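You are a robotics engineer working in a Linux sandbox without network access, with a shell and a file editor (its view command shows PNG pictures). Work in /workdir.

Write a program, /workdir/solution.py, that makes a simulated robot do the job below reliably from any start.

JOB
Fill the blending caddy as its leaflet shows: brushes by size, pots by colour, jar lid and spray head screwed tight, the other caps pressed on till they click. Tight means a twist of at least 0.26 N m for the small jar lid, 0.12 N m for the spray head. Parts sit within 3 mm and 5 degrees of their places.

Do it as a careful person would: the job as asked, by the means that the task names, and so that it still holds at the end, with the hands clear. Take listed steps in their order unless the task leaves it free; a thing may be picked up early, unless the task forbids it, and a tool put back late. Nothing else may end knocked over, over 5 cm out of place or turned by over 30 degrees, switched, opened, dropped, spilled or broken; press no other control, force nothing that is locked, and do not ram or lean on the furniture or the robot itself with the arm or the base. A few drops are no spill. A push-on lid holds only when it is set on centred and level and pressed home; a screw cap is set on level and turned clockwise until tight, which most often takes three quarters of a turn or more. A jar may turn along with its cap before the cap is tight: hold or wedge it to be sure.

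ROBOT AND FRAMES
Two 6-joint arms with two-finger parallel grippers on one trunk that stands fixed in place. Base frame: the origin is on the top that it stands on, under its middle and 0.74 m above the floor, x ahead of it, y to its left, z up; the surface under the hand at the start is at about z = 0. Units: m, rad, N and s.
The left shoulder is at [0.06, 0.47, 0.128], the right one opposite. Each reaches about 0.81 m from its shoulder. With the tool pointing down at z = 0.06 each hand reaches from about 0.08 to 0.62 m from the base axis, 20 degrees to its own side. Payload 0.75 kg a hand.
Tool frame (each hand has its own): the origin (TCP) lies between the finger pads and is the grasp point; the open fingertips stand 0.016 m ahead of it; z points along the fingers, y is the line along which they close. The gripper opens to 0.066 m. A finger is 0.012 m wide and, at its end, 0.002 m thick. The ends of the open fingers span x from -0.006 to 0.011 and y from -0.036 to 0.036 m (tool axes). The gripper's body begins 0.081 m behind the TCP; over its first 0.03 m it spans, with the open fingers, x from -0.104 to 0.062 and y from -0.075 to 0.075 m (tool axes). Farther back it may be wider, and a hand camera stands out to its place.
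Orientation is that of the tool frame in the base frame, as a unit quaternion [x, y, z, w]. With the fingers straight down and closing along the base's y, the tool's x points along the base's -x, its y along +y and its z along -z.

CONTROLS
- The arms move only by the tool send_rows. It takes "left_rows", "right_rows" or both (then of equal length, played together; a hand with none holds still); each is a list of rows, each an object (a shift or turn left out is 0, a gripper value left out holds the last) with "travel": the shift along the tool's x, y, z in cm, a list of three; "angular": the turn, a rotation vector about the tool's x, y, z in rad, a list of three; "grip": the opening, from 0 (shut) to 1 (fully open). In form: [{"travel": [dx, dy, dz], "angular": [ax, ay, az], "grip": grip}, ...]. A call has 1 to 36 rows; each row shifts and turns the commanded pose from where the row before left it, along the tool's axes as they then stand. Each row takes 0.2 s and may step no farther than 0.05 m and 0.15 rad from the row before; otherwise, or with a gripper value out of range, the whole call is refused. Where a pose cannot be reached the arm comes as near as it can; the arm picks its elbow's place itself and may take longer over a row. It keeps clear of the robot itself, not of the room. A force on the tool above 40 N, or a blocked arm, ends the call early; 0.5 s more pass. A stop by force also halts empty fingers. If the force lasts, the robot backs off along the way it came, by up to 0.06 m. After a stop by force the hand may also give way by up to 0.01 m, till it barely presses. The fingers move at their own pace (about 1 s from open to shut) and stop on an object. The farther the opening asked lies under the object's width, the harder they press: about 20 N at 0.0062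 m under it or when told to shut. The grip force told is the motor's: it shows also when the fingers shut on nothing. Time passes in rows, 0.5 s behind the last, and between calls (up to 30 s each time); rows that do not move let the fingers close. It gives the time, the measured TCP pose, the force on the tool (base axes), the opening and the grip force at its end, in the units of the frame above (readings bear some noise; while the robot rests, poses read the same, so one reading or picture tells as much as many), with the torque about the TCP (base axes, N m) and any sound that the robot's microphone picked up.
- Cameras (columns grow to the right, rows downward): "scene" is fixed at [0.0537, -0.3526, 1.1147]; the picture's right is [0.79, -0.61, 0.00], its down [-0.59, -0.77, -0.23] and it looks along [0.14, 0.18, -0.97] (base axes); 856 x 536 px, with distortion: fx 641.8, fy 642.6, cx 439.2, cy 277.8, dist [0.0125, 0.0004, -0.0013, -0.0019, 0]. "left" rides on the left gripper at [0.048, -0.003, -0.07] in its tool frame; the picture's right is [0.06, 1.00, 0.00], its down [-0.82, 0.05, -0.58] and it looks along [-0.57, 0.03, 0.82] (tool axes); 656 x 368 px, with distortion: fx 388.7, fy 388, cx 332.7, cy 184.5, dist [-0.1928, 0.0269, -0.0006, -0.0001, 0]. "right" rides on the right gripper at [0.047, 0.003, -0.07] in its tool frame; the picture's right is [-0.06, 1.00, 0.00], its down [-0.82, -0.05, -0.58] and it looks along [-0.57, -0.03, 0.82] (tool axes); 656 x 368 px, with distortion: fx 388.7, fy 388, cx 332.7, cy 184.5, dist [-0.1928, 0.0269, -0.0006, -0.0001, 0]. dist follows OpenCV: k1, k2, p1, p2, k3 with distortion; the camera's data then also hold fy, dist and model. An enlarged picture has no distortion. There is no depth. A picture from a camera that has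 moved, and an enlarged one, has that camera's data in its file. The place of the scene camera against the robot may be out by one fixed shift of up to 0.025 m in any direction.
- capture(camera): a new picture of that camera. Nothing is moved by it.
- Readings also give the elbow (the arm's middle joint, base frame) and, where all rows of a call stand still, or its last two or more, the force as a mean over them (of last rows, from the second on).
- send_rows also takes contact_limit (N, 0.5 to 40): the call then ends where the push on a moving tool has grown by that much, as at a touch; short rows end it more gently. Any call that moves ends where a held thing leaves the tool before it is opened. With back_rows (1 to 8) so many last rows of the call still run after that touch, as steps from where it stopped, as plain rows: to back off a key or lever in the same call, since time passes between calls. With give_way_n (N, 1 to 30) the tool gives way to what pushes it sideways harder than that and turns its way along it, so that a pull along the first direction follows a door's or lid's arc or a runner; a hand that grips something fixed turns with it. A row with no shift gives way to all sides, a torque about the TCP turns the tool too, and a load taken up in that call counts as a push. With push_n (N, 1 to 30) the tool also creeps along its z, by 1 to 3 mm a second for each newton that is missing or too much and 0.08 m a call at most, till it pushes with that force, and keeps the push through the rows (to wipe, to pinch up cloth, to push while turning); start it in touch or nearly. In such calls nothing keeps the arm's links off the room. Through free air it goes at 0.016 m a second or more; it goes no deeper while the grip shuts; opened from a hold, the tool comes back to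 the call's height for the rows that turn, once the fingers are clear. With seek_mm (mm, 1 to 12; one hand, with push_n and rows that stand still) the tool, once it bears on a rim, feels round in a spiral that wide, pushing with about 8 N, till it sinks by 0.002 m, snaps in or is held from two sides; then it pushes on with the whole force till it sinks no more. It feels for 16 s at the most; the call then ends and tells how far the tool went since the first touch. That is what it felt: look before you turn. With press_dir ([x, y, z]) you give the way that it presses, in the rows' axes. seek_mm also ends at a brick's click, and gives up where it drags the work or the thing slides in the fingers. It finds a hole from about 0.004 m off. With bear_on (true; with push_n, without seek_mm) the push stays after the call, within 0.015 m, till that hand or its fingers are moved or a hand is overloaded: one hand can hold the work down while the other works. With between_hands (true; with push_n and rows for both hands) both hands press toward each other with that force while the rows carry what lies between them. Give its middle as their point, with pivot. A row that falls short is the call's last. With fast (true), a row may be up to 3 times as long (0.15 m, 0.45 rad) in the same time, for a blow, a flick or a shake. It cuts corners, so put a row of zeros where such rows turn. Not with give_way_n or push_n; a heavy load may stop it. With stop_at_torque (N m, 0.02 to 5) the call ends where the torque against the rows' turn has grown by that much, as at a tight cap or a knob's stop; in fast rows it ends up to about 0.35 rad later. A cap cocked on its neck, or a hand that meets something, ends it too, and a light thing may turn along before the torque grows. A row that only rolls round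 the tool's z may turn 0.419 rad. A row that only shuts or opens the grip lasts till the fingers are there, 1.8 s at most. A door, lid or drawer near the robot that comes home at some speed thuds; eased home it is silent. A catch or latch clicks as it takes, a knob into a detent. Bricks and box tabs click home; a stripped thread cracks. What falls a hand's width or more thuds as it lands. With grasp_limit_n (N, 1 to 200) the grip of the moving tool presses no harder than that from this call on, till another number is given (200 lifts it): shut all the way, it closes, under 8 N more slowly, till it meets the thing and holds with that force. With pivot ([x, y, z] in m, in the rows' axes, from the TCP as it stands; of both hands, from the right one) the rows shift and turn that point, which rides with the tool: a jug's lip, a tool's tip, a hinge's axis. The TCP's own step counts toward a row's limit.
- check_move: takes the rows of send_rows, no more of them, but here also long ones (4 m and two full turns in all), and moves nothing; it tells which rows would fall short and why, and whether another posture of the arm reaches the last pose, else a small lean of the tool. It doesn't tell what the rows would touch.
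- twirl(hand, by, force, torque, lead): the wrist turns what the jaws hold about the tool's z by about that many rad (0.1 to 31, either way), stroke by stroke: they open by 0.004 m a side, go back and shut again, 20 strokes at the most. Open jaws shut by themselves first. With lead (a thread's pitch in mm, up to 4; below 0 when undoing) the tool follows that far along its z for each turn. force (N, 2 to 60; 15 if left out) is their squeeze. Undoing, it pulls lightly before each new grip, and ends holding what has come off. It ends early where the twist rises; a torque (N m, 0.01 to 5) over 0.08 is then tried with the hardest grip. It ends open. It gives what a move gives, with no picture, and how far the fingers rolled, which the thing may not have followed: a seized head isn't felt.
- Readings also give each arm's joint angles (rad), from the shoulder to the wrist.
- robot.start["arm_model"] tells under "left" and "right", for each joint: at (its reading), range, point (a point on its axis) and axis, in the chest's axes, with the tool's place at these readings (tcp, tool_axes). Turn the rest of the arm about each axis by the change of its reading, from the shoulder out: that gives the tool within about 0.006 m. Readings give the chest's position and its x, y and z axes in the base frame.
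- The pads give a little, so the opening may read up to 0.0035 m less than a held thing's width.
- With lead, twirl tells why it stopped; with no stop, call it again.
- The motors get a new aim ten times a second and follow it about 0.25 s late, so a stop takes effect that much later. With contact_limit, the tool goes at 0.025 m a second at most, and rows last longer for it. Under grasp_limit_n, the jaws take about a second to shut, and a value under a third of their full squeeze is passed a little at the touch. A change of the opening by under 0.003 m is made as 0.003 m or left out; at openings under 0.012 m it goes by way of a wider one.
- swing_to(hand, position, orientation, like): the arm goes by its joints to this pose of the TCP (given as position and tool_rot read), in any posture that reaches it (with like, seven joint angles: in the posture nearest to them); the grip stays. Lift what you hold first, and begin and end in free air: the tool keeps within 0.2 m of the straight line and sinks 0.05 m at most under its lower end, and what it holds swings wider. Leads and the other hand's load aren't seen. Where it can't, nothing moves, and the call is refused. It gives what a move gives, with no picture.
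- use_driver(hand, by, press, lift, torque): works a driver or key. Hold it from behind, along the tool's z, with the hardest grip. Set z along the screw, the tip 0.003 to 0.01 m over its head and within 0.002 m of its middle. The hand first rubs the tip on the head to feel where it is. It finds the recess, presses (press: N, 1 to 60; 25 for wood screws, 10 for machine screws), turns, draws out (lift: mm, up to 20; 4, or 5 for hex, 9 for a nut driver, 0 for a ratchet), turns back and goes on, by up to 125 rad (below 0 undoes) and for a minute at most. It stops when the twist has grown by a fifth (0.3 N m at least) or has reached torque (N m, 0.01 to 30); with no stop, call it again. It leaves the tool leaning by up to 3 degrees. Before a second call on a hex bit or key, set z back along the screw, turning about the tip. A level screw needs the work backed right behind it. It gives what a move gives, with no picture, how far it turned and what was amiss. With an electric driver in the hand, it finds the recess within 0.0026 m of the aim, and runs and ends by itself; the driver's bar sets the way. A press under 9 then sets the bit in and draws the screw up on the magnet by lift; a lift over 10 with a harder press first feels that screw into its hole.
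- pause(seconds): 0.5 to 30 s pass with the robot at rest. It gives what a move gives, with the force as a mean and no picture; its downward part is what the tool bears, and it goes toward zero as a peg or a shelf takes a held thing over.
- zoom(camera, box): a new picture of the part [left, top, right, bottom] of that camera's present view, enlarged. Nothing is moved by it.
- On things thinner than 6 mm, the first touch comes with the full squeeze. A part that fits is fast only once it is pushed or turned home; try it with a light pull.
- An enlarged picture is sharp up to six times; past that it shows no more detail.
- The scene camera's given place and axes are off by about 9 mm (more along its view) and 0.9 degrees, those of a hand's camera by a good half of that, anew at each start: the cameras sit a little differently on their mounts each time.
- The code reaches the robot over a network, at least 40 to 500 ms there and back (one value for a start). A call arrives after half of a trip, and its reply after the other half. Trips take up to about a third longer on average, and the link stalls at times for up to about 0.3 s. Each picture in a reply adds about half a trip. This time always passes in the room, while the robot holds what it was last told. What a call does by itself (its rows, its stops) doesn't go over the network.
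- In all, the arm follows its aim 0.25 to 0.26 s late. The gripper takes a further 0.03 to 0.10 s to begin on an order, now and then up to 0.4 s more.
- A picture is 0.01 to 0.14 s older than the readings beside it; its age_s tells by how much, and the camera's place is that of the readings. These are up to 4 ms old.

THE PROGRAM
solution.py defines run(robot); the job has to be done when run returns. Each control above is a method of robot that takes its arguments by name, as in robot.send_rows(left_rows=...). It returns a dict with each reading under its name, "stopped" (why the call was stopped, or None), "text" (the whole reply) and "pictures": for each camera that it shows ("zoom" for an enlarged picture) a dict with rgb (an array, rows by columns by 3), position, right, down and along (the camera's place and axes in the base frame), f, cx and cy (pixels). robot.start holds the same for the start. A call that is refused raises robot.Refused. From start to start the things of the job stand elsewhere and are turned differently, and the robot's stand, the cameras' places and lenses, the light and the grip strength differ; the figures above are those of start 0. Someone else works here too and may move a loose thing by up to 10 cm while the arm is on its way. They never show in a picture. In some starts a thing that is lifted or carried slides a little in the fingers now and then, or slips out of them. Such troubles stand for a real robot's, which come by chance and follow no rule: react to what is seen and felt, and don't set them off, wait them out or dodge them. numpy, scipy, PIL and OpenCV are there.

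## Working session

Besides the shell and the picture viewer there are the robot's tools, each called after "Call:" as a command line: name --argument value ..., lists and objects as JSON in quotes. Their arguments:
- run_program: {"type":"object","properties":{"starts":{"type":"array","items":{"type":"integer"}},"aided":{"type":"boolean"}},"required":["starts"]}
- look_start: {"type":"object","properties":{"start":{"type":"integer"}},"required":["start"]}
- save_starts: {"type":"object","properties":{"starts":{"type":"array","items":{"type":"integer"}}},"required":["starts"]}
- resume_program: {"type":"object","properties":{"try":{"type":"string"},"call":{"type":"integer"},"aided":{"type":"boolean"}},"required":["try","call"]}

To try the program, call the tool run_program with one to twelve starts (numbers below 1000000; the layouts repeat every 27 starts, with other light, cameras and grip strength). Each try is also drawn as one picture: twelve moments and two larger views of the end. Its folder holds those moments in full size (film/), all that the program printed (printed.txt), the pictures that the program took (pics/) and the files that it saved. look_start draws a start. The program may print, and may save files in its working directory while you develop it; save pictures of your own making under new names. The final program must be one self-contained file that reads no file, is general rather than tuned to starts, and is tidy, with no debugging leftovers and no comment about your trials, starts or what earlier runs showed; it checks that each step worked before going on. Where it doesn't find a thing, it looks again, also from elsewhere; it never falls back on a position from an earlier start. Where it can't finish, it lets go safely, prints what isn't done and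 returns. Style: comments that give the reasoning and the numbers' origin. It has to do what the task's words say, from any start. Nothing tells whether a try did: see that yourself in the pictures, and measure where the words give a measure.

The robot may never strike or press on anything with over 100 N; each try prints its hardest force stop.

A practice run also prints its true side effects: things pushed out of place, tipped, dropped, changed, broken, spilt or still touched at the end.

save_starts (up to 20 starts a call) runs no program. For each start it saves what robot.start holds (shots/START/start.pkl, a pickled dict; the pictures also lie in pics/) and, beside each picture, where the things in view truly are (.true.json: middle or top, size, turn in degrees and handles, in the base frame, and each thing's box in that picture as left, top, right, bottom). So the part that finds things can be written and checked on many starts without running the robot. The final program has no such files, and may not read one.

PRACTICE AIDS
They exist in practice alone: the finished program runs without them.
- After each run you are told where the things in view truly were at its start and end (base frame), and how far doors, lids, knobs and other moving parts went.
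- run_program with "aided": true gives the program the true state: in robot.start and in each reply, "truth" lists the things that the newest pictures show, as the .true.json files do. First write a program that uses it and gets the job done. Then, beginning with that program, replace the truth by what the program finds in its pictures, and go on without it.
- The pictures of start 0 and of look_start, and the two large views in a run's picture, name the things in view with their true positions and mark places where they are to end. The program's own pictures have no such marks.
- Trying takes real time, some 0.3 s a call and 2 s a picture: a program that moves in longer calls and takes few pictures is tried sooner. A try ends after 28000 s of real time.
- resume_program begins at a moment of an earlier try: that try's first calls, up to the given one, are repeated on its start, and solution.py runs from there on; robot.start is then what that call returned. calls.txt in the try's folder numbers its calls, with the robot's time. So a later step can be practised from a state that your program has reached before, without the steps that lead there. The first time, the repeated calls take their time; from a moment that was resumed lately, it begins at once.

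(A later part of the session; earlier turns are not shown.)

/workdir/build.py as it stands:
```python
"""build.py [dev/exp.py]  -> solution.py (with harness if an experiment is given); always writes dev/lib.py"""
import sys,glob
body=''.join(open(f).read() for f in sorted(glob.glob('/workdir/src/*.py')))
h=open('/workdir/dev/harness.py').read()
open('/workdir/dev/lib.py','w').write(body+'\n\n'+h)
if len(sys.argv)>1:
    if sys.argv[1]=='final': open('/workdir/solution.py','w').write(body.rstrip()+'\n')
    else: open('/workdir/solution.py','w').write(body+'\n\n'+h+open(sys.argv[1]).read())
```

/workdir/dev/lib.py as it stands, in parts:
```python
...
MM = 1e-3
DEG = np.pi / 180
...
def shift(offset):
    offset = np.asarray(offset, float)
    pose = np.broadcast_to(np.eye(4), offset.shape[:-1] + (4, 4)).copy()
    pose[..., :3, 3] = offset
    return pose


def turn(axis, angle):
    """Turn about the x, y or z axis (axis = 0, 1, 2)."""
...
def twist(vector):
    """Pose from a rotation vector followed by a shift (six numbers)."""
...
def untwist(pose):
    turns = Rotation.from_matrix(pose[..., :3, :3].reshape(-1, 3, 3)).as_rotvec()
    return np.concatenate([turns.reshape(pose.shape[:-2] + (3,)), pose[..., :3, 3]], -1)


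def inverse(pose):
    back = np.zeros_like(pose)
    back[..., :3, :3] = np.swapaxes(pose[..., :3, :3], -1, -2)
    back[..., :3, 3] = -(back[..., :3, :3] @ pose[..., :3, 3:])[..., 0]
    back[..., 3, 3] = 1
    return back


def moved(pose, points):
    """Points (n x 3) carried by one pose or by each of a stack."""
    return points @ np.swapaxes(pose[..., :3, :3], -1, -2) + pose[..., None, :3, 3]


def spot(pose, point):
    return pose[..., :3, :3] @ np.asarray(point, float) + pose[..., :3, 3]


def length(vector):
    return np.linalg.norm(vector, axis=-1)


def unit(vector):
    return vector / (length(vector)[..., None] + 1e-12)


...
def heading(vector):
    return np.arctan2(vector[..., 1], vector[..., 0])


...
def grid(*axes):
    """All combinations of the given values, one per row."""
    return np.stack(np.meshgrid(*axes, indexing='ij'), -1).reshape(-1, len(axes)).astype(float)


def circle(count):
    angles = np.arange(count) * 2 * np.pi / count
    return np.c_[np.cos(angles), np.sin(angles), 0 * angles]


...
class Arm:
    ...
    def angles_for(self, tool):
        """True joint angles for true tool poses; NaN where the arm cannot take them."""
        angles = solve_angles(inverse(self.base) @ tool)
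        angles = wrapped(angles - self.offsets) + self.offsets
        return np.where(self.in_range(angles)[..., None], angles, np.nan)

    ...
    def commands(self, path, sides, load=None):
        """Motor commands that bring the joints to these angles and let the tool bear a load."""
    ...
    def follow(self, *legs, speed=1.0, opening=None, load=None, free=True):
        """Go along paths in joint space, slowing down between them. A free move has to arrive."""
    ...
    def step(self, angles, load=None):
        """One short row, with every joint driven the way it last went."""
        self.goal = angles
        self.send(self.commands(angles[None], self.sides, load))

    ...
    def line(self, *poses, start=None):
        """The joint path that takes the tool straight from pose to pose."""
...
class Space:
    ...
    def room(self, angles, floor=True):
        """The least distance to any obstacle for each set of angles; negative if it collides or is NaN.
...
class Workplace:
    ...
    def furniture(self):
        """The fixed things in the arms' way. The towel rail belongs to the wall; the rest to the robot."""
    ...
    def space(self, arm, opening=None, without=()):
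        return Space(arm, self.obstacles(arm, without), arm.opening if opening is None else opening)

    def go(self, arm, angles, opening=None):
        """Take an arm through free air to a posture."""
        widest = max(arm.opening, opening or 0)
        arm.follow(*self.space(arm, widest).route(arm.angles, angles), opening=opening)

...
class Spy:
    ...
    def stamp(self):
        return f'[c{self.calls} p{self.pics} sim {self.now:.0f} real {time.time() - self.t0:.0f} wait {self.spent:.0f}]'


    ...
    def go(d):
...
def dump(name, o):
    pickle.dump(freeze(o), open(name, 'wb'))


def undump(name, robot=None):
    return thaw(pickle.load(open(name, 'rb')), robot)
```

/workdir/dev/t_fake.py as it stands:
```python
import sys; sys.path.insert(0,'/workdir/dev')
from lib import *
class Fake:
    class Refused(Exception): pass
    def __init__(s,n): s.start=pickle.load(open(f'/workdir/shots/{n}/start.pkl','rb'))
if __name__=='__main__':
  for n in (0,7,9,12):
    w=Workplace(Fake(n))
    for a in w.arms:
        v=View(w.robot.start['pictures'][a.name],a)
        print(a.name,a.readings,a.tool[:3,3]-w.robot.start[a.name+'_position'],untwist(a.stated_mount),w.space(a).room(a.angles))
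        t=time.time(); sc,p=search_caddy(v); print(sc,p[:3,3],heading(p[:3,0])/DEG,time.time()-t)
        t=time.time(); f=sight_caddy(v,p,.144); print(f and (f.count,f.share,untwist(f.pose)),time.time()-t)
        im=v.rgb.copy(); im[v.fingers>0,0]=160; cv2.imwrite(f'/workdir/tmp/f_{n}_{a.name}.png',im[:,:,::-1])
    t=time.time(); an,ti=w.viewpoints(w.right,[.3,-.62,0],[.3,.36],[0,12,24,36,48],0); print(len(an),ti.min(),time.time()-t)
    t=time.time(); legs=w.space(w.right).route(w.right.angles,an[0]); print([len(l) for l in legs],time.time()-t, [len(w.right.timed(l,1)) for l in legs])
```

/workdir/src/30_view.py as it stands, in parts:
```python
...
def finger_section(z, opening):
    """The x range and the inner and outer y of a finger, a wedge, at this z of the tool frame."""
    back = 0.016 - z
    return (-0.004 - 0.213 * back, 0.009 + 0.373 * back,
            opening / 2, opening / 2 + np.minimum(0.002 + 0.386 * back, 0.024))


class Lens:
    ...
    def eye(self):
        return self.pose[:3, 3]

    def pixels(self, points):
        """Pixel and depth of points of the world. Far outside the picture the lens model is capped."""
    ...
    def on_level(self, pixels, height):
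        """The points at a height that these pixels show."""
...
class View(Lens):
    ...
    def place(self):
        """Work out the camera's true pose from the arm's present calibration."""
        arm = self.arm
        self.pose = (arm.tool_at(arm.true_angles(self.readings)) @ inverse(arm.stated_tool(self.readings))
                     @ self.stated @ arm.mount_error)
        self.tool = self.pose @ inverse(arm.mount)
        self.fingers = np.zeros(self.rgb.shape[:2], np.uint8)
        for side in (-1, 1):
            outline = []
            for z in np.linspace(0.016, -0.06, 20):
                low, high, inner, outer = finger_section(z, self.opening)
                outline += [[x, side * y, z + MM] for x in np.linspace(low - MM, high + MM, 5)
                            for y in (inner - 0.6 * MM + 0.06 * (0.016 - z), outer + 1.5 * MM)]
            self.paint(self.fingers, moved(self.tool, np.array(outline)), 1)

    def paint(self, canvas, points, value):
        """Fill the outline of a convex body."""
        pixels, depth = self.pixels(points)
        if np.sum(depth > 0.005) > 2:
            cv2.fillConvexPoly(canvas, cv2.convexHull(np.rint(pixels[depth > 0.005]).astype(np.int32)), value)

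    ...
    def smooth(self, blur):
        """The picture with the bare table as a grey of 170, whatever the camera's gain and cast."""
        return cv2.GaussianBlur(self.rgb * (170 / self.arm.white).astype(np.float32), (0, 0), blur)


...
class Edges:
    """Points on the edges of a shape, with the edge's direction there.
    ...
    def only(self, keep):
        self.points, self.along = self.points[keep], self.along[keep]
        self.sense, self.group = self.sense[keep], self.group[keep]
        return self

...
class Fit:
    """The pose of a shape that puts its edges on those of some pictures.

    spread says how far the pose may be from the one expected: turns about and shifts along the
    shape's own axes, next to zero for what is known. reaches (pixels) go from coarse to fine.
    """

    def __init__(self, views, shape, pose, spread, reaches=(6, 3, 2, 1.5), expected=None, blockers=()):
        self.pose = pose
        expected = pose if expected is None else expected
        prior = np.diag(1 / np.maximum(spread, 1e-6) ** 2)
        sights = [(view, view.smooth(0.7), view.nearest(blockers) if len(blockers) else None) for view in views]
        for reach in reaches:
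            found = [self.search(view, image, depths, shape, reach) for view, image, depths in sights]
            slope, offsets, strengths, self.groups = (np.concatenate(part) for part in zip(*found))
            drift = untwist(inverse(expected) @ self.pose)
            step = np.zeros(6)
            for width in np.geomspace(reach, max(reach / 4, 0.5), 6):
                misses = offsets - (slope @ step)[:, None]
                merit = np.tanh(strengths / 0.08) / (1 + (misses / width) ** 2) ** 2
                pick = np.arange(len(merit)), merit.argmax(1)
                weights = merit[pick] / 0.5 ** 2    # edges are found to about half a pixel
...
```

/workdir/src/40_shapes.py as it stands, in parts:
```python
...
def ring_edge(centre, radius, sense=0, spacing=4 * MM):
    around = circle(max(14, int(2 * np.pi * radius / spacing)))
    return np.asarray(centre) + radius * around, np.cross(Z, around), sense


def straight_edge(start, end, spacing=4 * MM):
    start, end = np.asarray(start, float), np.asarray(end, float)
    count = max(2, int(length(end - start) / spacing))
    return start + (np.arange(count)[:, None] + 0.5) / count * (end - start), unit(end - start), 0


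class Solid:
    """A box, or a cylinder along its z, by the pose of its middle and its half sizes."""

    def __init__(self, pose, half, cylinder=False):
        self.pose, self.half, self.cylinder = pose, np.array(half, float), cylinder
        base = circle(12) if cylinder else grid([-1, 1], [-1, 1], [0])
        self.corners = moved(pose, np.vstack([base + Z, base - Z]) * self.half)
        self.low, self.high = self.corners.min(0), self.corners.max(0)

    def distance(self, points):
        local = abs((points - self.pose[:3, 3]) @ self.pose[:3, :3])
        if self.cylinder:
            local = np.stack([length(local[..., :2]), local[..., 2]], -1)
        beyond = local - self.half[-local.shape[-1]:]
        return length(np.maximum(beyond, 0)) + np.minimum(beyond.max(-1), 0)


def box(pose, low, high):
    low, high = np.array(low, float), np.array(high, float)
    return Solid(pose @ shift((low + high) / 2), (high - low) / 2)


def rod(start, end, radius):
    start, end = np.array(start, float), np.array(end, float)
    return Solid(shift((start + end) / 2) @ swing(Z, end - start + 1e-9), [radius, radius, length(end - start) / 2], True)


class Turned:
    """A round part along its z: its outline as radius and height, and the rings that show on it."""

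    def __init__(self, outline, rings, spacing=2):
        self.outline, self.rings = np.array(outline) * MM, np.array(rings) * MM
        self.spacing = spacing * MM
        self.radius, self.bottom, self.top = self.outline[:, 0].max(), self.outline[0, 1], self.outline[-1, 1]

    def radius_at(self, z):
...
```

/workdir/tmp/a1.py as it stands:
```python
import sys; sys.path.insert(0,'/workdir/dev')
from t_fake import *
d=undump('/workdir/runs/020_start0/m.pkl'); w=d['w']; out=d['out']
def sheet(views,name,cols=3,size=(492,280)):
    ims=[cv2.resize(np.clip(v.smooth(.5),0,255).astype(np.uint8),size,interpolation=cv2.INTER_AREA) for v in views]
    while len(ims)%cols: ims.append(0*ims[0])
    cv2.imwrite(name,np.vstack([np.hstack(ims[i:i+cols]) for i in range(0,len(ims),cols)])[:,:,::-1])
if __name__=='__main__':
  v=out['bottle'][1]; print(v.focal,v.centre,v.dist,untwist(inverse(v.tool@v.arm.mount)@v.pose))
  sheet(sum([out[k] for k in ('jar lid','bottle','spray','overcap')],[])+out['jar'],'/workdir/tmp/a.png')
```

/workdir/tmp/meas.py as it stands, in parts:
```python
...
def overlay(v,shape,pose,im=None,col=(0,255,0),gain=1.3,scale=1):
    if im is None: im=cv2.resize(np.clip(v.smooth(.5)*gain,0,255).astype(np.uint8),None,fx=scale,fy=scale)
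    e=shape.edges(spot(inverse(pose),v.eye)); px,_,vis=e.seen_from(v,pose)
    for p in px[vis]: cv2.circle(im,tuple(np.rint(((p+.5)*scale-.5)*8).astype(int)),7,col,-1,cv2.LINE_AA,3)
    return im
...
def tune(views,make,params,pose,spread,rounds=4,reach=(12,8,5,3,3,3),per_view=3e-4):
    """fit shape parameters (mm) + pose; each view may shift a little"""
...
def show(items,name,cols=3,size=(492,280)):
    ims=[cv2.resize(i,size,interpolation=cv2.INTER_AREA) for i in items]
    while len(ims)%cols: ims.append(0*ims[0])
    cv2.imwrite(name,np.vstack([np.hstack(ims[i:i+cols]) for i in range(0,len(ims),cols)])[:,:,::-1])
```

View /workdir/tmp/a.png

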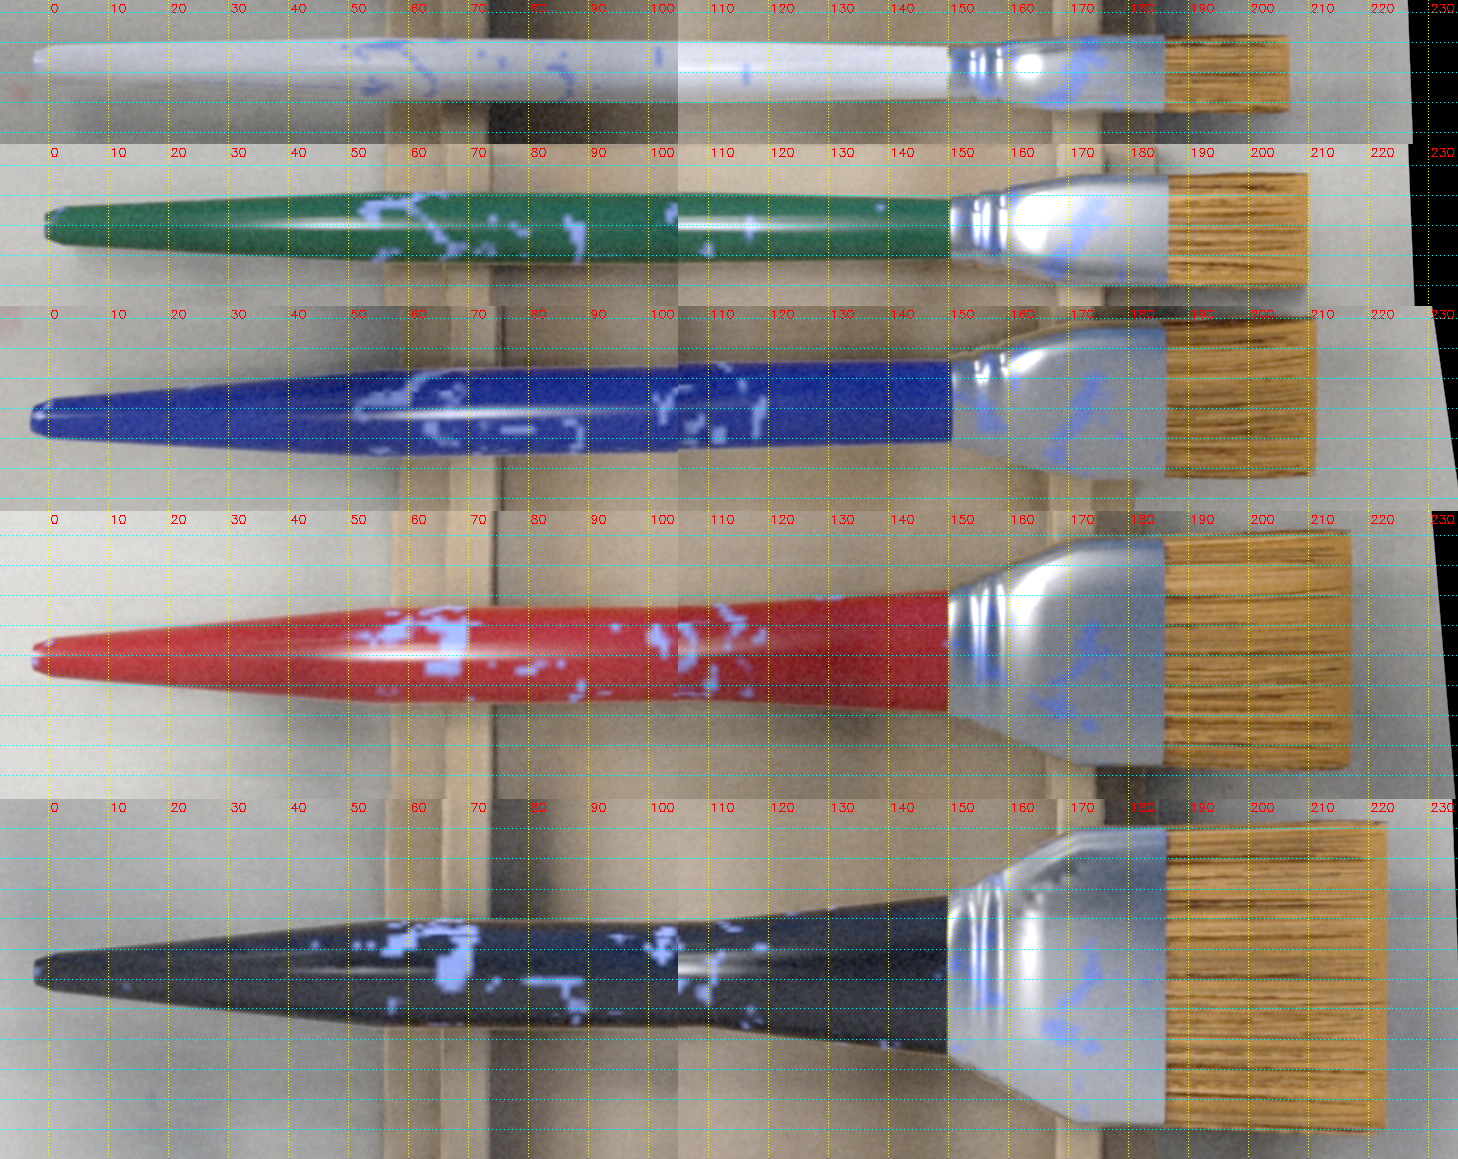

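```bash
cd /workdir
cat > tmp/a2.py <<'E'
from meas import *
def wire(im,v,solids):
    for s in solids:
        c=s.corners; n=len(c)//2
        prs=[(i,i+n) for i in range(n)]+([(i+o,(i+1)%n+o) for i in range(n) for o in (0,n)] if s.cylinder else [(a+o,b+o) for a,b in ((0,1),(1,3),(3,2),(2,0)) for o in (0,4)])
        for a,b in prs:
            px,dp=v.pixels(np.linspace(c[a],c[b],60))
            for p,q,e in zip(px,px[1:],dp):
                if e>.03 and abs(p-q).max()<60: cv2.line(im,tuple(p.astype(int)),tuple(q.astype(int)),(0,255,0),1)
    return im
g=lambda v:(np.clip(v.smooth(.5)/200,0,1)**.6*255).astype(np.uint8)
if __name__=='__main__':
  w.wall=-.67
  ims=[wire(g(v),v,w.furniture()[2:6]+w.furniture()[7:11]) for v in out['room']]
  for v in d['fing']:
    im=g(v); cs,_=cv2.findContours(v.fingers,cv2.RETR_LIST,cv2.CHAIN_APPROX_NONE); cv2.drawContours(im,cs,-1,(255,0,0),1); ims.append(im)
  show(ims,'/workdir/tmp/a.png')
E
cd tmp; python3 a2.py
```

```text
(no output)
```

View /workdir/tmp/a.png

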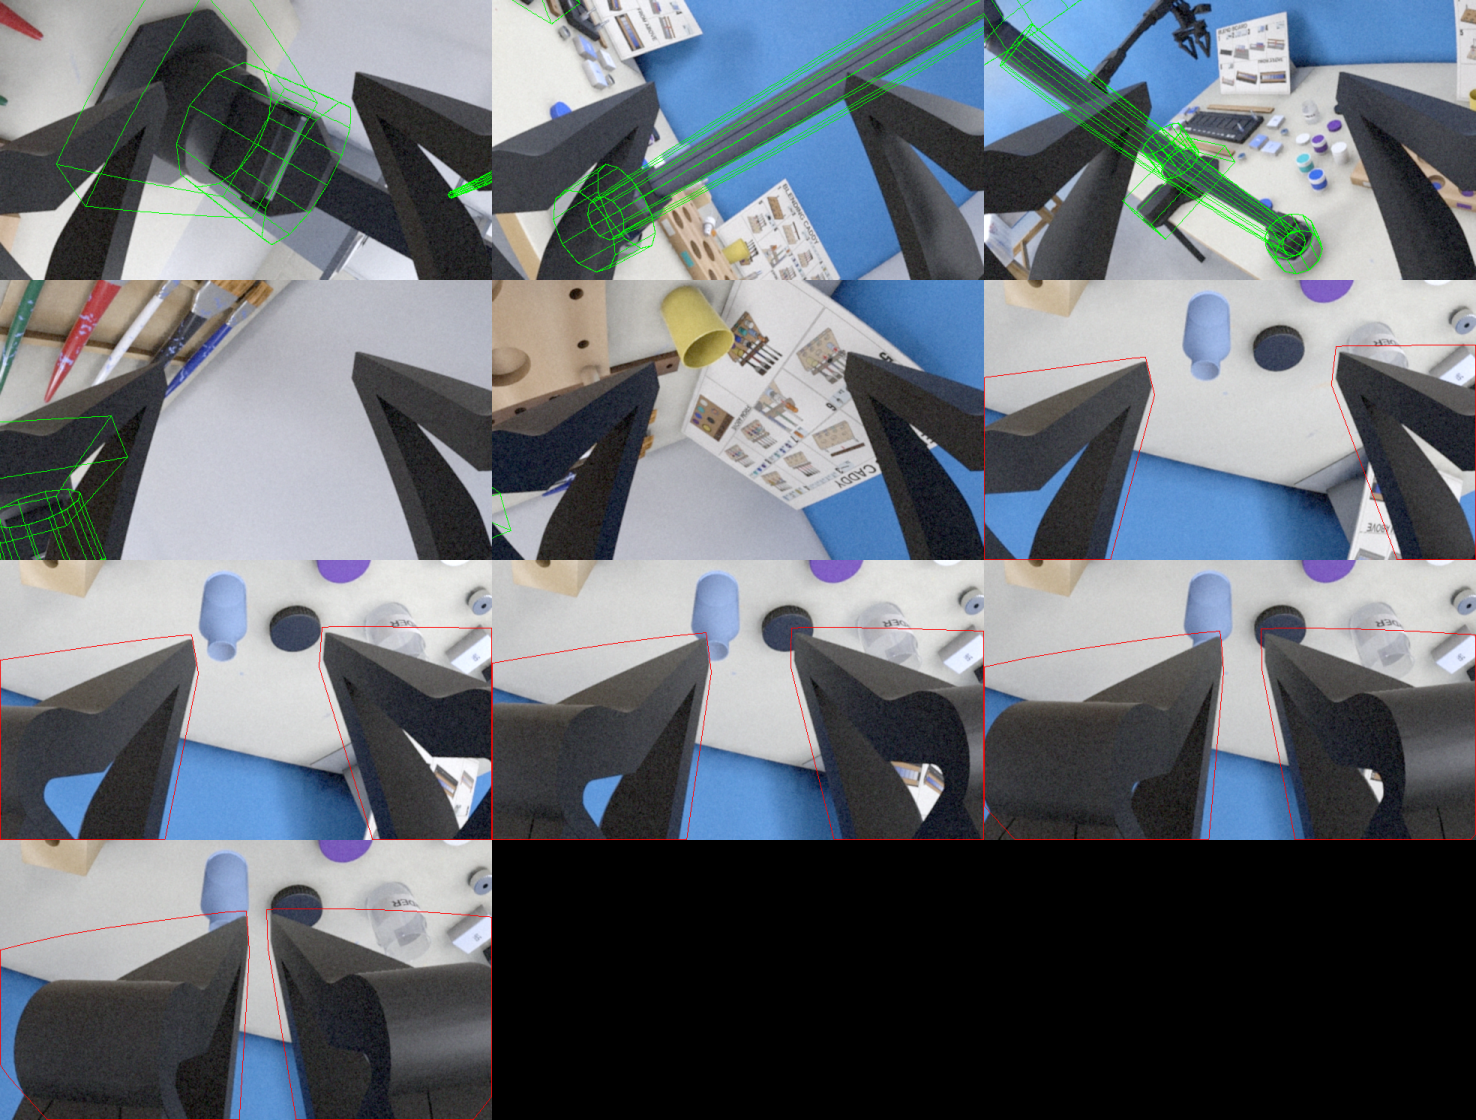

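```bash
cd /workdir && cat > tmp/a3.py <<'E'
from a2 import *
F=d['fing']; print([v.opening for v in F], F[0].arm.mount)
def rays(v,px):
    P=v.on_level(px,-5.)
    T=inverse(v.tool); e=spot(T,v.eye); return e,unit(moved(T,P)-e)
def outline(v):
    im=v.smooth(1.).mean(2); return im<62
for side,name in ((-1,'L'),(1,'R')):
    for v in F:
        m=outline(v).astype(np.uint8); pts=[]
        cols=range(5,330,12) if side<0 else range(650,340,-12)
        for c in cols:
            col=m[:,c]; ys=[y for y in range(80,300) if col[y:y+25].all()]
            if ys: pts.append((c,ys[0]))
        e,r=rays(v,np.array(pts,float))
        # intersect with planes x=0.009 and x = 0.009+0.2*back
        o=[]
        for k in (0,0.2,0.373):
            t=(0.009+k*(0.016-e[2])-e[0])/(r[:,0]+k*r[:,2]); Q=e+t[:,None]*r
            yy=(side*Q[:,1]-v.opening/2)*1e3; zz=Q[:,2]*1e3; s=np.argsort(zz)
            o.append(np.interp([-10,0,8],zz[s],yy[s]).round(1))
        print(name,v.opening,*o, 'min z',zz.min().round(1))
E
cd tmp; python3 a3.py
```

```text
[0.066, 0.0451, 0.0299, 0.015, 0.0079] [[-0.0603 -0.8173 -0.5731  0.0462]
 [ 0.9982 -0.0526 -0.0301 -0.0006]
 [-0.0055 -0.5739  0.8189 -0.0749]
 [ 0.      0.      0.      1.    ]]
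L 0.066 [31.6 19.   8.6] [11.   6.4  2.7] [-6.4 -4.6 -4.5] min z -59.9
L 0.0451 [28.9 16.9  1.8] [10.7  6.4  2.3] [-4.4 -4.3 -4.3] min z -63.2
L 0.0299 [50.1 15.7  7.1] [11.   6.2  2.5] [-2.1 -1.4 -0.8] min z -63.8
L 0.015 [55.2 14.5  7. ] [11.   6.5  3.2] [ 0.  -0.2 -0.2] min z -63.7
L 0.0079 [33.3 14.4  7.2] [11.5  4.4  3.2] [1.  0.9 0.9] min z -63.6
R 0.066 [28.7 16.6  7.7] [9.1 5.2 1.6] [-7.4 -7.1 -7.1] min z -1439.5
R 0.0451 [40.2 16.4  7.1] [10.3  5.6  2.2] [-5.  -5.4 -5.4] min z -1439.5
R 0.0299 [45.8 15.5  7.5] [10.7  6.3  5.6] [-3.1 -3.1 -3.1] min z -1439.5
R 0.015 [47.9 15.  12.9] [11.3 11.1 12.3] [0.1 0.1 0.1] min z -1439.5
R 0.0079 [54.2 15.4 16.2] [12.6 14.3 15.7] [2.4 2.4 2.4] min z -1439.5
```

```bash
cd /workdir && python3 - <<'E'
s=open('src/30_view.py').read()
old=s[s.index("        for side in (-1, 1):\n            outline = []"):s.index("    def paint(self")]
new='''        # Each finger in slices, its outer face narrower than its inner one, and the slide behind it.
        slices = [[[x, y, z + MM] for y, top in ((inner - 0.6 * MM + 0.06 * (0.016 - z), high), (outer, 0.0124 - 0.21 * z))
                   for x in (low - MM, top + MM)]
                  for z in np.linspace(0.016, -0.056, 7) for low, high, inner, outer in [finger_section(z, self.opening)]]
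        bodies = [np.vstack(pair) for pair in zip(slices, slices[1:])]
        bodies.append(grid([-0.02, 0.0285], self.opening / 2 + np.linspace(0.01, 0.06, 6), [-0.06, -0.045]))
        for side, body in itertools.product((-1, 1), bodies):
            self.paint(self.fingers, moved(self.tool, body * [1, side, 1]), 1)

'''
s=s.replace(old,new)
open('src/30_view.py','w').write(s)
E
cat > dev/e4.py <<'E'
def run(robot):
    robot = Spy(robot); d = undump('/workdir/runs/018_start0/w.pkl', robot); w = d['w']
    a = w.right; rng = np.random.default_rng(1); log = []
    n = 0
    while n < 24:
        T = shift([rng.uniform(.2, .36), rng.uniform(-.33, -0.05), .15]) @ turn(2, rng.uniform(-1, 1) + np.pi * rng.integers(2)) @ turn(1, np.pi - rng.uniform(-.4, .4))
        an = a.angles_for(shift(np.array([0, .03])[:, None] * Z) @ T)
        if w.space(a).room(an).min() < .005: continue
        kind = n % 3; n += 1
        w.go(a, an[1]); a.trim = 0 * a.trim
        a.follow(a.line(shift(.012 * Z) @ T))
        errs = [(a.tool - T)[:3, 3]]; rec = []
        for h in np.arange(10, -5, -2) * MM:
            goal = a.angles_for(shift(h * Z) @ T); now = a.angles
            if kind == 0:
                a.trim = a.trim + .7 * (a.goal - now) * (abs(a.sides) > .99)
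                a.sides = np.clip((goal - now) / .002, -1, 1)
            elif kind == 1:
                a.trim = a.trim + .4 * (a.goal - now)
                a.sides = np.clip((goal - now) / .001, -1, 1)
            else:
                a.trim = a.trim + .5 * (a.goal - now)
                a.sides = np.clip((goal - now) / .003, -1, 1)
            cmd = a.commands(goal[None], a.sides)[0]
            a.step(goal); rec.append((goal, now, cmd, a.angles, a.sides, a.trim, robot.now))
            errs.append((a.tool - shift(h * Z) @ T)[:3, 3])
        log.append((kind, np.array(errs), rec))
    for k in range(3):
        e = np.array([l[1] for l in log if l[0] == k]) * 1e3
        print(k, 'lat rms', np.sqrt((e[..., :2] ** 2).sum(-1).mean(0)).round(2), 'z', e[..., 2].mean(0).round(1), e[..., 2].std(0).round(1))
    pickle.dump(log, open('log.pkl', 'wb')); print(robot.stamp())
E
python3 build.py dev/e4.py
```

```text
(no output)
```

Call:
resume_program --try "018_start0" --call 102

```text
start 0: the program ran to its end; ended at 602 s after 240 calls; force stops 0; side effects: none; picture: runs/022_start0/film.png
truly, at the start (base frame, m): blending caddy middle [0.295, -0.17, 0.045], turned -90.0 degrees; white paint pot middle [0.265, 0.032, 0.022], turned -83.0 degrees; teal paint pot middle [0.208, 0.104, 0.022], turned -146.0 degrees; blue paint pot middle [0.17, 0.043, 0.022], turned -89.0 degrees; purple paint pot middle [0.282, 0.102, 0.022], turned -91.0 degrees; small mist bottle middle [0.459, 0.052, 0.037], turned -173.0 degrees; small retarder jar middle [0.407, 0.203, 0.031], turned -96.0 degrees; rinse cup middle [0.477, -0.259, 0.033], turned -83.0 degrees; brush bridge middle [0.345, -0.355, 0.005], turned 0.0 degrees; white blending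 brush middle [0.343, -0.514, 0.018], turned 88.0 degrees; green blending brush middle [0.348, -0.411, 0.019], turned 88.0 degrees; blue blending brush middle [0.341, -0.621, 0.02], turned 88.0 degrees; red blending brush middle [0.351, -0.465, 0.021], turned 88.0 degrees; black blending brush middle [0.349, -0.569, 0.021], turned 88.0 degrees; white pot lid middle [0.309, 0.18, 0.006], turned -82.0 degrees; teal pot lid middle [0.357, 0.02, 0.006], turned -90.0 degrees
truly, at the end (base frame, m): blending caddy middle [0.295, -0.17, 0.045], turned -90.0 degrees; white paint pot middle [0.265, 0.032, 0.022], turned -83.0 degrees; teal paint pot middle [0.208, 0.104, 0.022], turned -146.0 degrees; blue paint pot middle [0.17, 0.043, 0.022], turned -89.0 degrees; purple paint pot middle [0.282, 0.102, 0.022], turned -91.0 degrees; small mist bottle middle [0.459, 0.052, 0.037], turned -173.0 degrees; small retarder jar middle [0.407, 0.203, 0.031], turned -96.0 degrees; rinse cup middle [0.477, -0.259, 0.033], turned -83.0 degrees; brush bridge middle [0.345, -0.355, 0.005], turned 0.0 degrees; white blending brush middle [0.343, -0.514, 0.018], turned 88.0 degrees; green blending brush middle [0.348, -0.411, 0.019], turned 88.0 degrees; blue blending brush middle [0.341, -0.621, 0.02], turned 88.0 degrees; red blending brush middle [0.351, -0.465, 0.021], turned 88.0 degrees; black blending brush middle [0.349, -0.569, 0.021], turned 88.0 degrees; white pot lid middle [0.309, 0.18, 0.006], turned -82.0 degrees; teal pot lid middle [0.357, 0.02, 0.006], turned -90.0 degrees
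0 lat rms [1.35 0.55 0.46 0.59 0.63 0.71 0.86 0.54 0.83] z [12.9  0.  -0.4  0.1 -0.2  0.1  0.4 -0.4 -0.7] [0.9 0.8 0.5 0.6 0.9 0.7 0.9 0.7 0.4]
1 lat rms [1.52 0.99 0.78 0.75 0.6  0.53 0.48 0.49 0.39] z [13.1  0.1 -0.1 -0.4 -0.2  0.2  0.1 -0.1 -0.2] [1.1 1.2 0.5 0.6 0.8 0.7 0.8 0.2 0.8]
2 lat rms [1.65 1.   0.62 0.65 0.56 0.56 0.51 0.56 0.38] z [12.7  0.4  0.2 -0.1  0.2  0.   0.8 -0.2  0.2] [0.2 0.6 0.8 0.7 0.8 0.7 0.6 0.8 0.6]
[c240 p0 sim 602 real 144 wait 142]
```

```bash
cd /workdir
python3 - <<'E'
s=open('src/40_shapes.py').read()
head=s[:s.index('class Turned:')]
head=head.replace('''        return length(np.maximum(beyond, 0)) + np.minimum(beyond.max(-1), 0)
''','''        return length(np.maximum(beyond, 0)) + np.minimum(beyond.max(-1), 0)

    def at(self, pose):
        return Solid(pose @ self.pose, self.half, self.cylinder)

    def balls(self):
        """Balls (x, y, z, radius) at most 16 mm apart that stand for it when it is carried."""
        xs, ys, zs = (np.linspace(-half, half, int(half / 0.008) + 2) for half in self.half)
        points = np.vstack([circle(10) * self.half + z * Z for z in zs]) if self.cylinder else grid(xs, ys, zs)
        return np.c_[moved(self.pose, points), np.full(len(points), 0.5 * MM)]
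''')
body='''PAD = np.array([2.5, 0, 11]) * MM    # where the fingers bear on a part, in the tool frame


def holds(heights, leans, rolls=(0,)):
    """Tool poses that pinch a part on its z axis at a height, leaning away from that axis (deg).

    With a negative lean the camera is on the upper side of the hand.
    """
    height, lean, roll = grid(heights, leans, rolls).T
    return turn(2, roll * DEG) @ shift(height[:, None] * MM * Z) @ turn(1, np.pi - lean * DEG) @ shift(-PAD)


def rim_holds(leans):
    """The same for flat parts: the lowest corner of the fingertips stays 2.5 mm above their foot."""
    return np.vstack([holds([2.5 + 5 * np.cos(lean * DEG) + 6.5 * abs(np.sin(lean * DEG))], [lean]) for lean in leans])


class Turned:
    """A round part along its z.

    outline lists radius and height from the bottom up, and for a flattened part its half thickness
    along y. rings are the circles that show on it. It is held where it is width wide.
    """

    spins = np.arange(24) * 15 * DEG    # turns about its z that change nothing

    def __init__(self, outline, rings, width, grips, spacing=2):
        self.outline = np.array([(*row, row[0])[:3] for row in outline]) * MM
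        self.rings, self.spacing = np.array(rings) * MM, spacing * MM
        self.width, self.holds = width * MM, grips
        self.radius, self.bottom, self.top = self.outline[:, 0].max(), self.outline[0, 1], self.outline[-1, 1]
        self.bulk = [Solid(shift((a[1] + b[1]) / 2 * Z), [radius, thickness, (b[1] - a[1]) / 2], thickness == radius)
                     for a, b in zip(self.outline, self.outline[1:]) if b[1] > a[1]
                     for radius, _, thickness in [np.maximum(a, b)]]

    def section(self, z):
        """Half width and half thickness at a height."""
        return np.stack([np.interp(z, self.outline[:, 1], self.outline[:, axis]) for axis in (0, 2)], -1)

    def hides(self, points, eye):
        """Whether the body lies between points and the eye."""
        rays = points[:, None] + np.geomspace(MM, 0.08, 24)[:, None] * unit(eye - points)[:, None]
        inside = length(rays[..., :2] / (self.section(rays[..., 2]) - 0.15 * MM)) < 1
        return np.any(inside & (rays[..., 2] > self.bottom) & (rays[..., 2] < self.top), 1)

    def pieces(self, eye):
        pieces = []
        for radius, z in self.rings:
            points, along, sense = ring_edge(z * Z, radius, 0, self.spacing)
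            flatten = [1, self.section(z)[1] / self.section(z)[0], 1]
            pieces.append((points * flatten, unit(along * flatten), sense))
        for (r0, z0, t0), (r1, z1, t1) in zip(self.outline, self.outline[1:]):
            # A cone's outline runs where its surface is edge-on to the eye.
            seen = eye[:2] * [1, (r0 + r1) / (t0 + t1)]
            cosine = (r0 + (r1 - r0) / (z1 - z0 + 1e-9) * (eye[2] - z0)) / length(seen)
            if z1 - z0 > 2 * MM and abs(cosine) < 0.97:
                for angle in heading(seen) + np.array([-1, 1]) * np.arccos(cosine):
                    out = np.array([np.cos(angle), np.sin(angle), 1])
                    pieces.append(straight_edge(out * [r0, t0, z0], out * [r1, t1, z1], self.spacing))
        return pieces

    def edges(self, eye):
        edges = Edges(self.pieces(eye))
        return edges.only(~self.hides(edges.points, eye))


class Brush(Turned):
    """From the tip of the handle up to the bristles, with its flat along x."""

    spins = np.array([0, np.pi])

    def __init__(self, handle, neck, head, long):
        outline = [(2, 0), (3, 3), (handle, 57), (handle, 110), (neck, 152, min(neck, 0.85 * handle)),
                   (0.96 * head, 173, 3.5), (0.96 * head, 188, 3), (head, long, 1.5)]
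        # Held on the round part of the handle, between the two rails of its rack.
        grips = holds([112], [-75, -65, -55, 55, 65, 75], [60, 70, 80, 90, 100, 110, 120])
        super().__init__(outline, [(2, 0), (neck, 152), (0.96 * head, 188), (head, long)], 2 * handle, grips, 3)


class Caddy:
    """The caddy's frame lies under its middle: x along the rows, y from the pots to the brushes."""

    TOP, FLOOR = 24 * MM, 10 * MM
    HALF = np.array([145, 97, 12]) * MM
    # x, y and radius of each part's hole, as the leaflet assigns them
    HOLES = {name: np.array(hole) * MM for name, hole in {
        'white pot': (-99, -65, 20), 'teal pot': (-33, -65, 20),
        'blue pot': (33, -65, 20), 'purple pot': (99, -65, 20),
        'bottle': (-90, 3, 19), 'jar': (0, 3, 25), 'cup': (90, 3, 25),
        'white brush': (-95, 75, 5.7), 'green brush': (-57, 75, 5.7), 'blue brush': (-15, 75, 5.7),
        'red brush': (34, 75, 5.7), 'black brush': (90, 75, 5.7)}.items()}
    POSTS = np.array([[-128, 75, 0], [128, 75, 0]]) * MM
    SHOULDER, PIN_TOP = 73.5 * MM, 89 * MM

    def __init__(self):
        # A dark hole looks 0.33 mm smaller in radius than it is.
        pieces = [ring_edge([x, y, self.TOP], radius - 0.33 * MM, 1, 3 * MM) for x, y, radius in self.HOLES.values()]
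        self.outline = Edges(pieces + frame_edges(*self.HALF[:2], self.TOP, 10 * MM))
        self.bulk = [Solid(shift(self.HALF * Z), self.HALF)] + [
            rod(post + low * Z, post + high * Z, radius) for post in self.POSTS
            for low, high, radius in ((self.TOP, self.SHOULDER, 8 * MM), (self.SHOULDER, self.PIN_TOP, 4 * MM))]

    def edges(self, eye):
        return self.outline


class Bridge:
    """Its frame lies under its middle, and on the caddy it is turned like the caddy's."""

    HALF = np.array([142, 17, 5]) * MM
    HOLES = np.array([(-128, 4.8), (-95, 6.2), (-57, 7.2), (-15, 8.2), (34, 9.2), (90, 10.2), (128, 4.8)]) * MM
    spins, width, bottom, top = np.zeros(1), 34 * MM, 0, 10 * MM

    def __init__(self):
        self.outline = Edges([ring_edge([x, 0, self.top], radius, 0, 2 * MM) for x, radius in self.HOLES]
                             + frame_edges(self.HALF[0], 16.8 * MM, self.top, 4 * MM))
        self.bulk = [Solid(shift(self.HALF * Z), self.HALF)]
        grips = rim_holds([0, -15, 15, -30, 30])
        self.holds = np.vstack([grips, turn(2, np.pi) @ grips])

    def edges(self, eye):
        return self.outline


UPRIGHT = [0, -10, 10, -20, 20, -30, 30, -40, 40]
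ANY_WAY = UPRIGHT + [-50, 50, -60, 60, -70, 70, -80, 80]
CADDY, BRIDGE = Caddy(), Bridge()
POT = Turned([(19, 0), (19, 43.8)], [(19, 0), (19, 11.6), (19, 32.4), (19, 43.8), (17.65, 43.8)],
             38, holds([31], UPRIGHT))
POT_LID = Turned([(21.45, 0), (21.45, 11.3)], [(21.45, 0), (21.4, 11.3)], 43, rim_holds(UPRIGHT[:7]))
JAR_LID = Turned([(23.6, 0), (23.6, 12.8)], [(23.6, 0), (23.6, 12.8)], 47.2, rim_holds(UPRIGHT[:7]))
CUP = Turned([(23, 0), (28, 66)], [(23, 0), (28, 66), (26.3, 66)], 55, holds([52], UPRIGHT))
JAR = Turned([(24, 0), (24, 43.5), (19.9, 49.5), (19.9, 61.6)], [(24, 0), (24, 18.3), (24, 40.3), (19.9, 61.6)],
             48, holds([35], UPRIGHT))
BOTTLE = Turned([(18, 0), (18, 48), (10.15, 58), (10.15, 72)], [(18, 0), (10.15, 72)], 36, holds([39], UPRIGHT))
# The spray head's frame lies at the lower rim of its collar, with the dip tube below it.
SPRAY_HEAD = Turned([(1.85, -48), (1.85, 0), (13.7, 0), (13.7, 19.7), (8.6, 19.7), (8.6, 31), (7.5, 31), (7.5, 47.8)],
                    [(1.85, -48), (13.7, 0), (13.7, 19.7), (8.6, 31), (7, 47.8)], 27.4, holds([11], ANY_WAY), 1.5)
OVERCAP = Turned([(11, 0), (11, 31.6)], [(11, 0), (11, 31.6)], 22, holds([19], ANY_WAY), 1.5)
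# Radius of the handle, half widths at the ferrule and at the bristles, and length.
BRUSHES = {'black': Brush(8.7, 12.8, 26, 225), 'red': Brush(7.9, 10, 19.8, 219.5), 'blue': Brush(7, 6.7, 13, 213.5),
           'green': Brush(6, 5.1, 9.5, 211), 'white': Brush(5.1, 4.3, 6.3, 208.5)}
'''
head=head.replace('''class Solid:''','''def frame_edges(half_x, half_y, z, spacing):
    corners = np.array([[-1, -1, 1], [1, -1, 1], [1, 1, 1], [-1, 1, 1]]) * [half_x, half_y, z]
    return [straight_edge(a, b, spacing) for a, b in zip(corners, np.roll(corners, 1, 0))]


class Solid:''')
open('src/40_shapes.py','w').write(head+body)
s=open('src/30_view.py').read()
s=s.replace('''    spread says how far the pose may be from the one expected: turns about and shifts along the
    shape's own axes, next to zero for what is known. reaches (pixels) go from coarse to fine.
    """

    def __init__(self, views, shape, pose, spread, reaches=(6, 3, 2, 1.5), expected=None, blockers=()):
        self.pose = pose
        expected = pose if expected is None else expected
        prior = np.diag(1 / np.maximum(spread, 1e-6) ** 2)
''','''    spread says how far the pose may be from the one expected: turns about and shifts along the
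    axes of a frame, the shape's own if none is given. reaches (pixels) go from coarse to fine.
    """

    def __init__(self, views, shape, pose, spread, reaches=(6, 3, 2, 1.5), expected=None, blockers=(), frame=None):
        self.pose = pose
        expected = pose if expected is None else expected
        carry = np.eye(4) if frame is None else inverse(expected) @ frame
        ways = untwist(carry @ twist(np.diag(spread) * 1e-3) @ inverse(carry)) * 1e3
        prior = np.linalg.inv(ways.T @ ways + 1e-12 * np.eye(6))
''')
open('src/30_view.py','w').write(s)
E
python3 build.py
cat > tmp/m4.py <<'E'
from meas import *
T={t['name']:t for t in d['truth']}
ims=[]
for c,p0 in {'black': (8.7, 12.8, 26, 225), 'red': (7.9, 10, 19.8, 219.5), 'blue': (7, 6.7, 13, 213.5),'green': (6, 5.1, 9.5, 211), 'white': (5.1, 4.3, 6.3, 208.5)}.items():
    t=T[c+' blending brush']; L=t['size'][2]; yaw=(t['yaw']-90)*DEG; tilt=(t['tilt']-90)*DEG
    P=shift(np.array(t['centre'])+[-.0002,.0022,-.0015])@turn(2,yaw)@turn(1,-tilt)@shift([-L/2-.002,0,0])@turn(1,np.pi/2)@turn(2,np.pi/2)
    vs=out[c+' blending brush']+(out['side'][:2] if c in('green','red') else out['side'][2:] if c in ('blue','black') else [])
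    sp=np.array([.03,.03,.05,.003,.003,.003])
    P=Fit(vs,BRUSHES[c],P,sp,(15,10,6)).pose
    p,P,sh=tune(vs,lambda p:Brush(*p),p0,P,sp,reach=(6,4,3,3))
    print(c,p.round(2),P[:3,3],P[:3,2],P[:3,0],(sh*1e3).round(1).tolist())
    if c in('green','black'): ims+=[overlay(v,Brush(*p),shift(s)@P) for v,s in zip(vs,sh)]
show(ims,'/workdir/tmp/a.png',4,(380,216))
E
cd tmp; python3 m4.py
```

```text
black [  8.67  13.19  25.41 224.95] [ 0.2356 -0.5616  0.0175] [ 0.999  -0.0393  0.0203] [0.039  0.9991 0.0133] [[-0.1, -0.1, 0.1], [-0.5, 0.1, -0.1], [-0.0, -0.1, 0.2], [0.7, 0.1, -0.1]]
red [  7.73  10.02  20.19 219.59] [ 0.2397 -0.4589  0.0176] [ 0.9994 -0.0314  0.0136] [0.0309 0.9988 0.0383] [[0.0, -0.1, 0.0], [-0.4, 0.1, 0.1], [0.0, -0.0, 0.0], [0.3, 0.0, -0.1]]
blue [  6.75   6.5   12.64 213.57] [ 0.2326 -0.6159  0.017 ] [ 0.9996 -0.026   0.0142] [0.0252 0.9981 0.0561] [[0.3, -0.2, -0.1], [-0.1, 0.3, -0.1], [-0.0, -0.2, 0.4], [-0.2, 0.1, -0.2]]
green [  5.76   4.8    9.88 211.82] [ 0.2423 -0.4051  0.0199] [ 0.999  -0.04   -0.0217] [ 0.0388  0.9979 -0.0525] [[0.8, -0.1, -0.2], [-0.7, 0.1, -0.0], [-0.1, -0.0, 0.1], [-0.0, -0.0, 0.1]]
white [  5.17   4.4    6.51 209.28] [ 0.2378 -0.5071  0.0165] [ 0.9989 -0.0426 -0.017 ] [0.0428 0.999  0.01  ] [[0.1, 0.1, -0.0], [-0.1, -0.1, 0.0]]
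```

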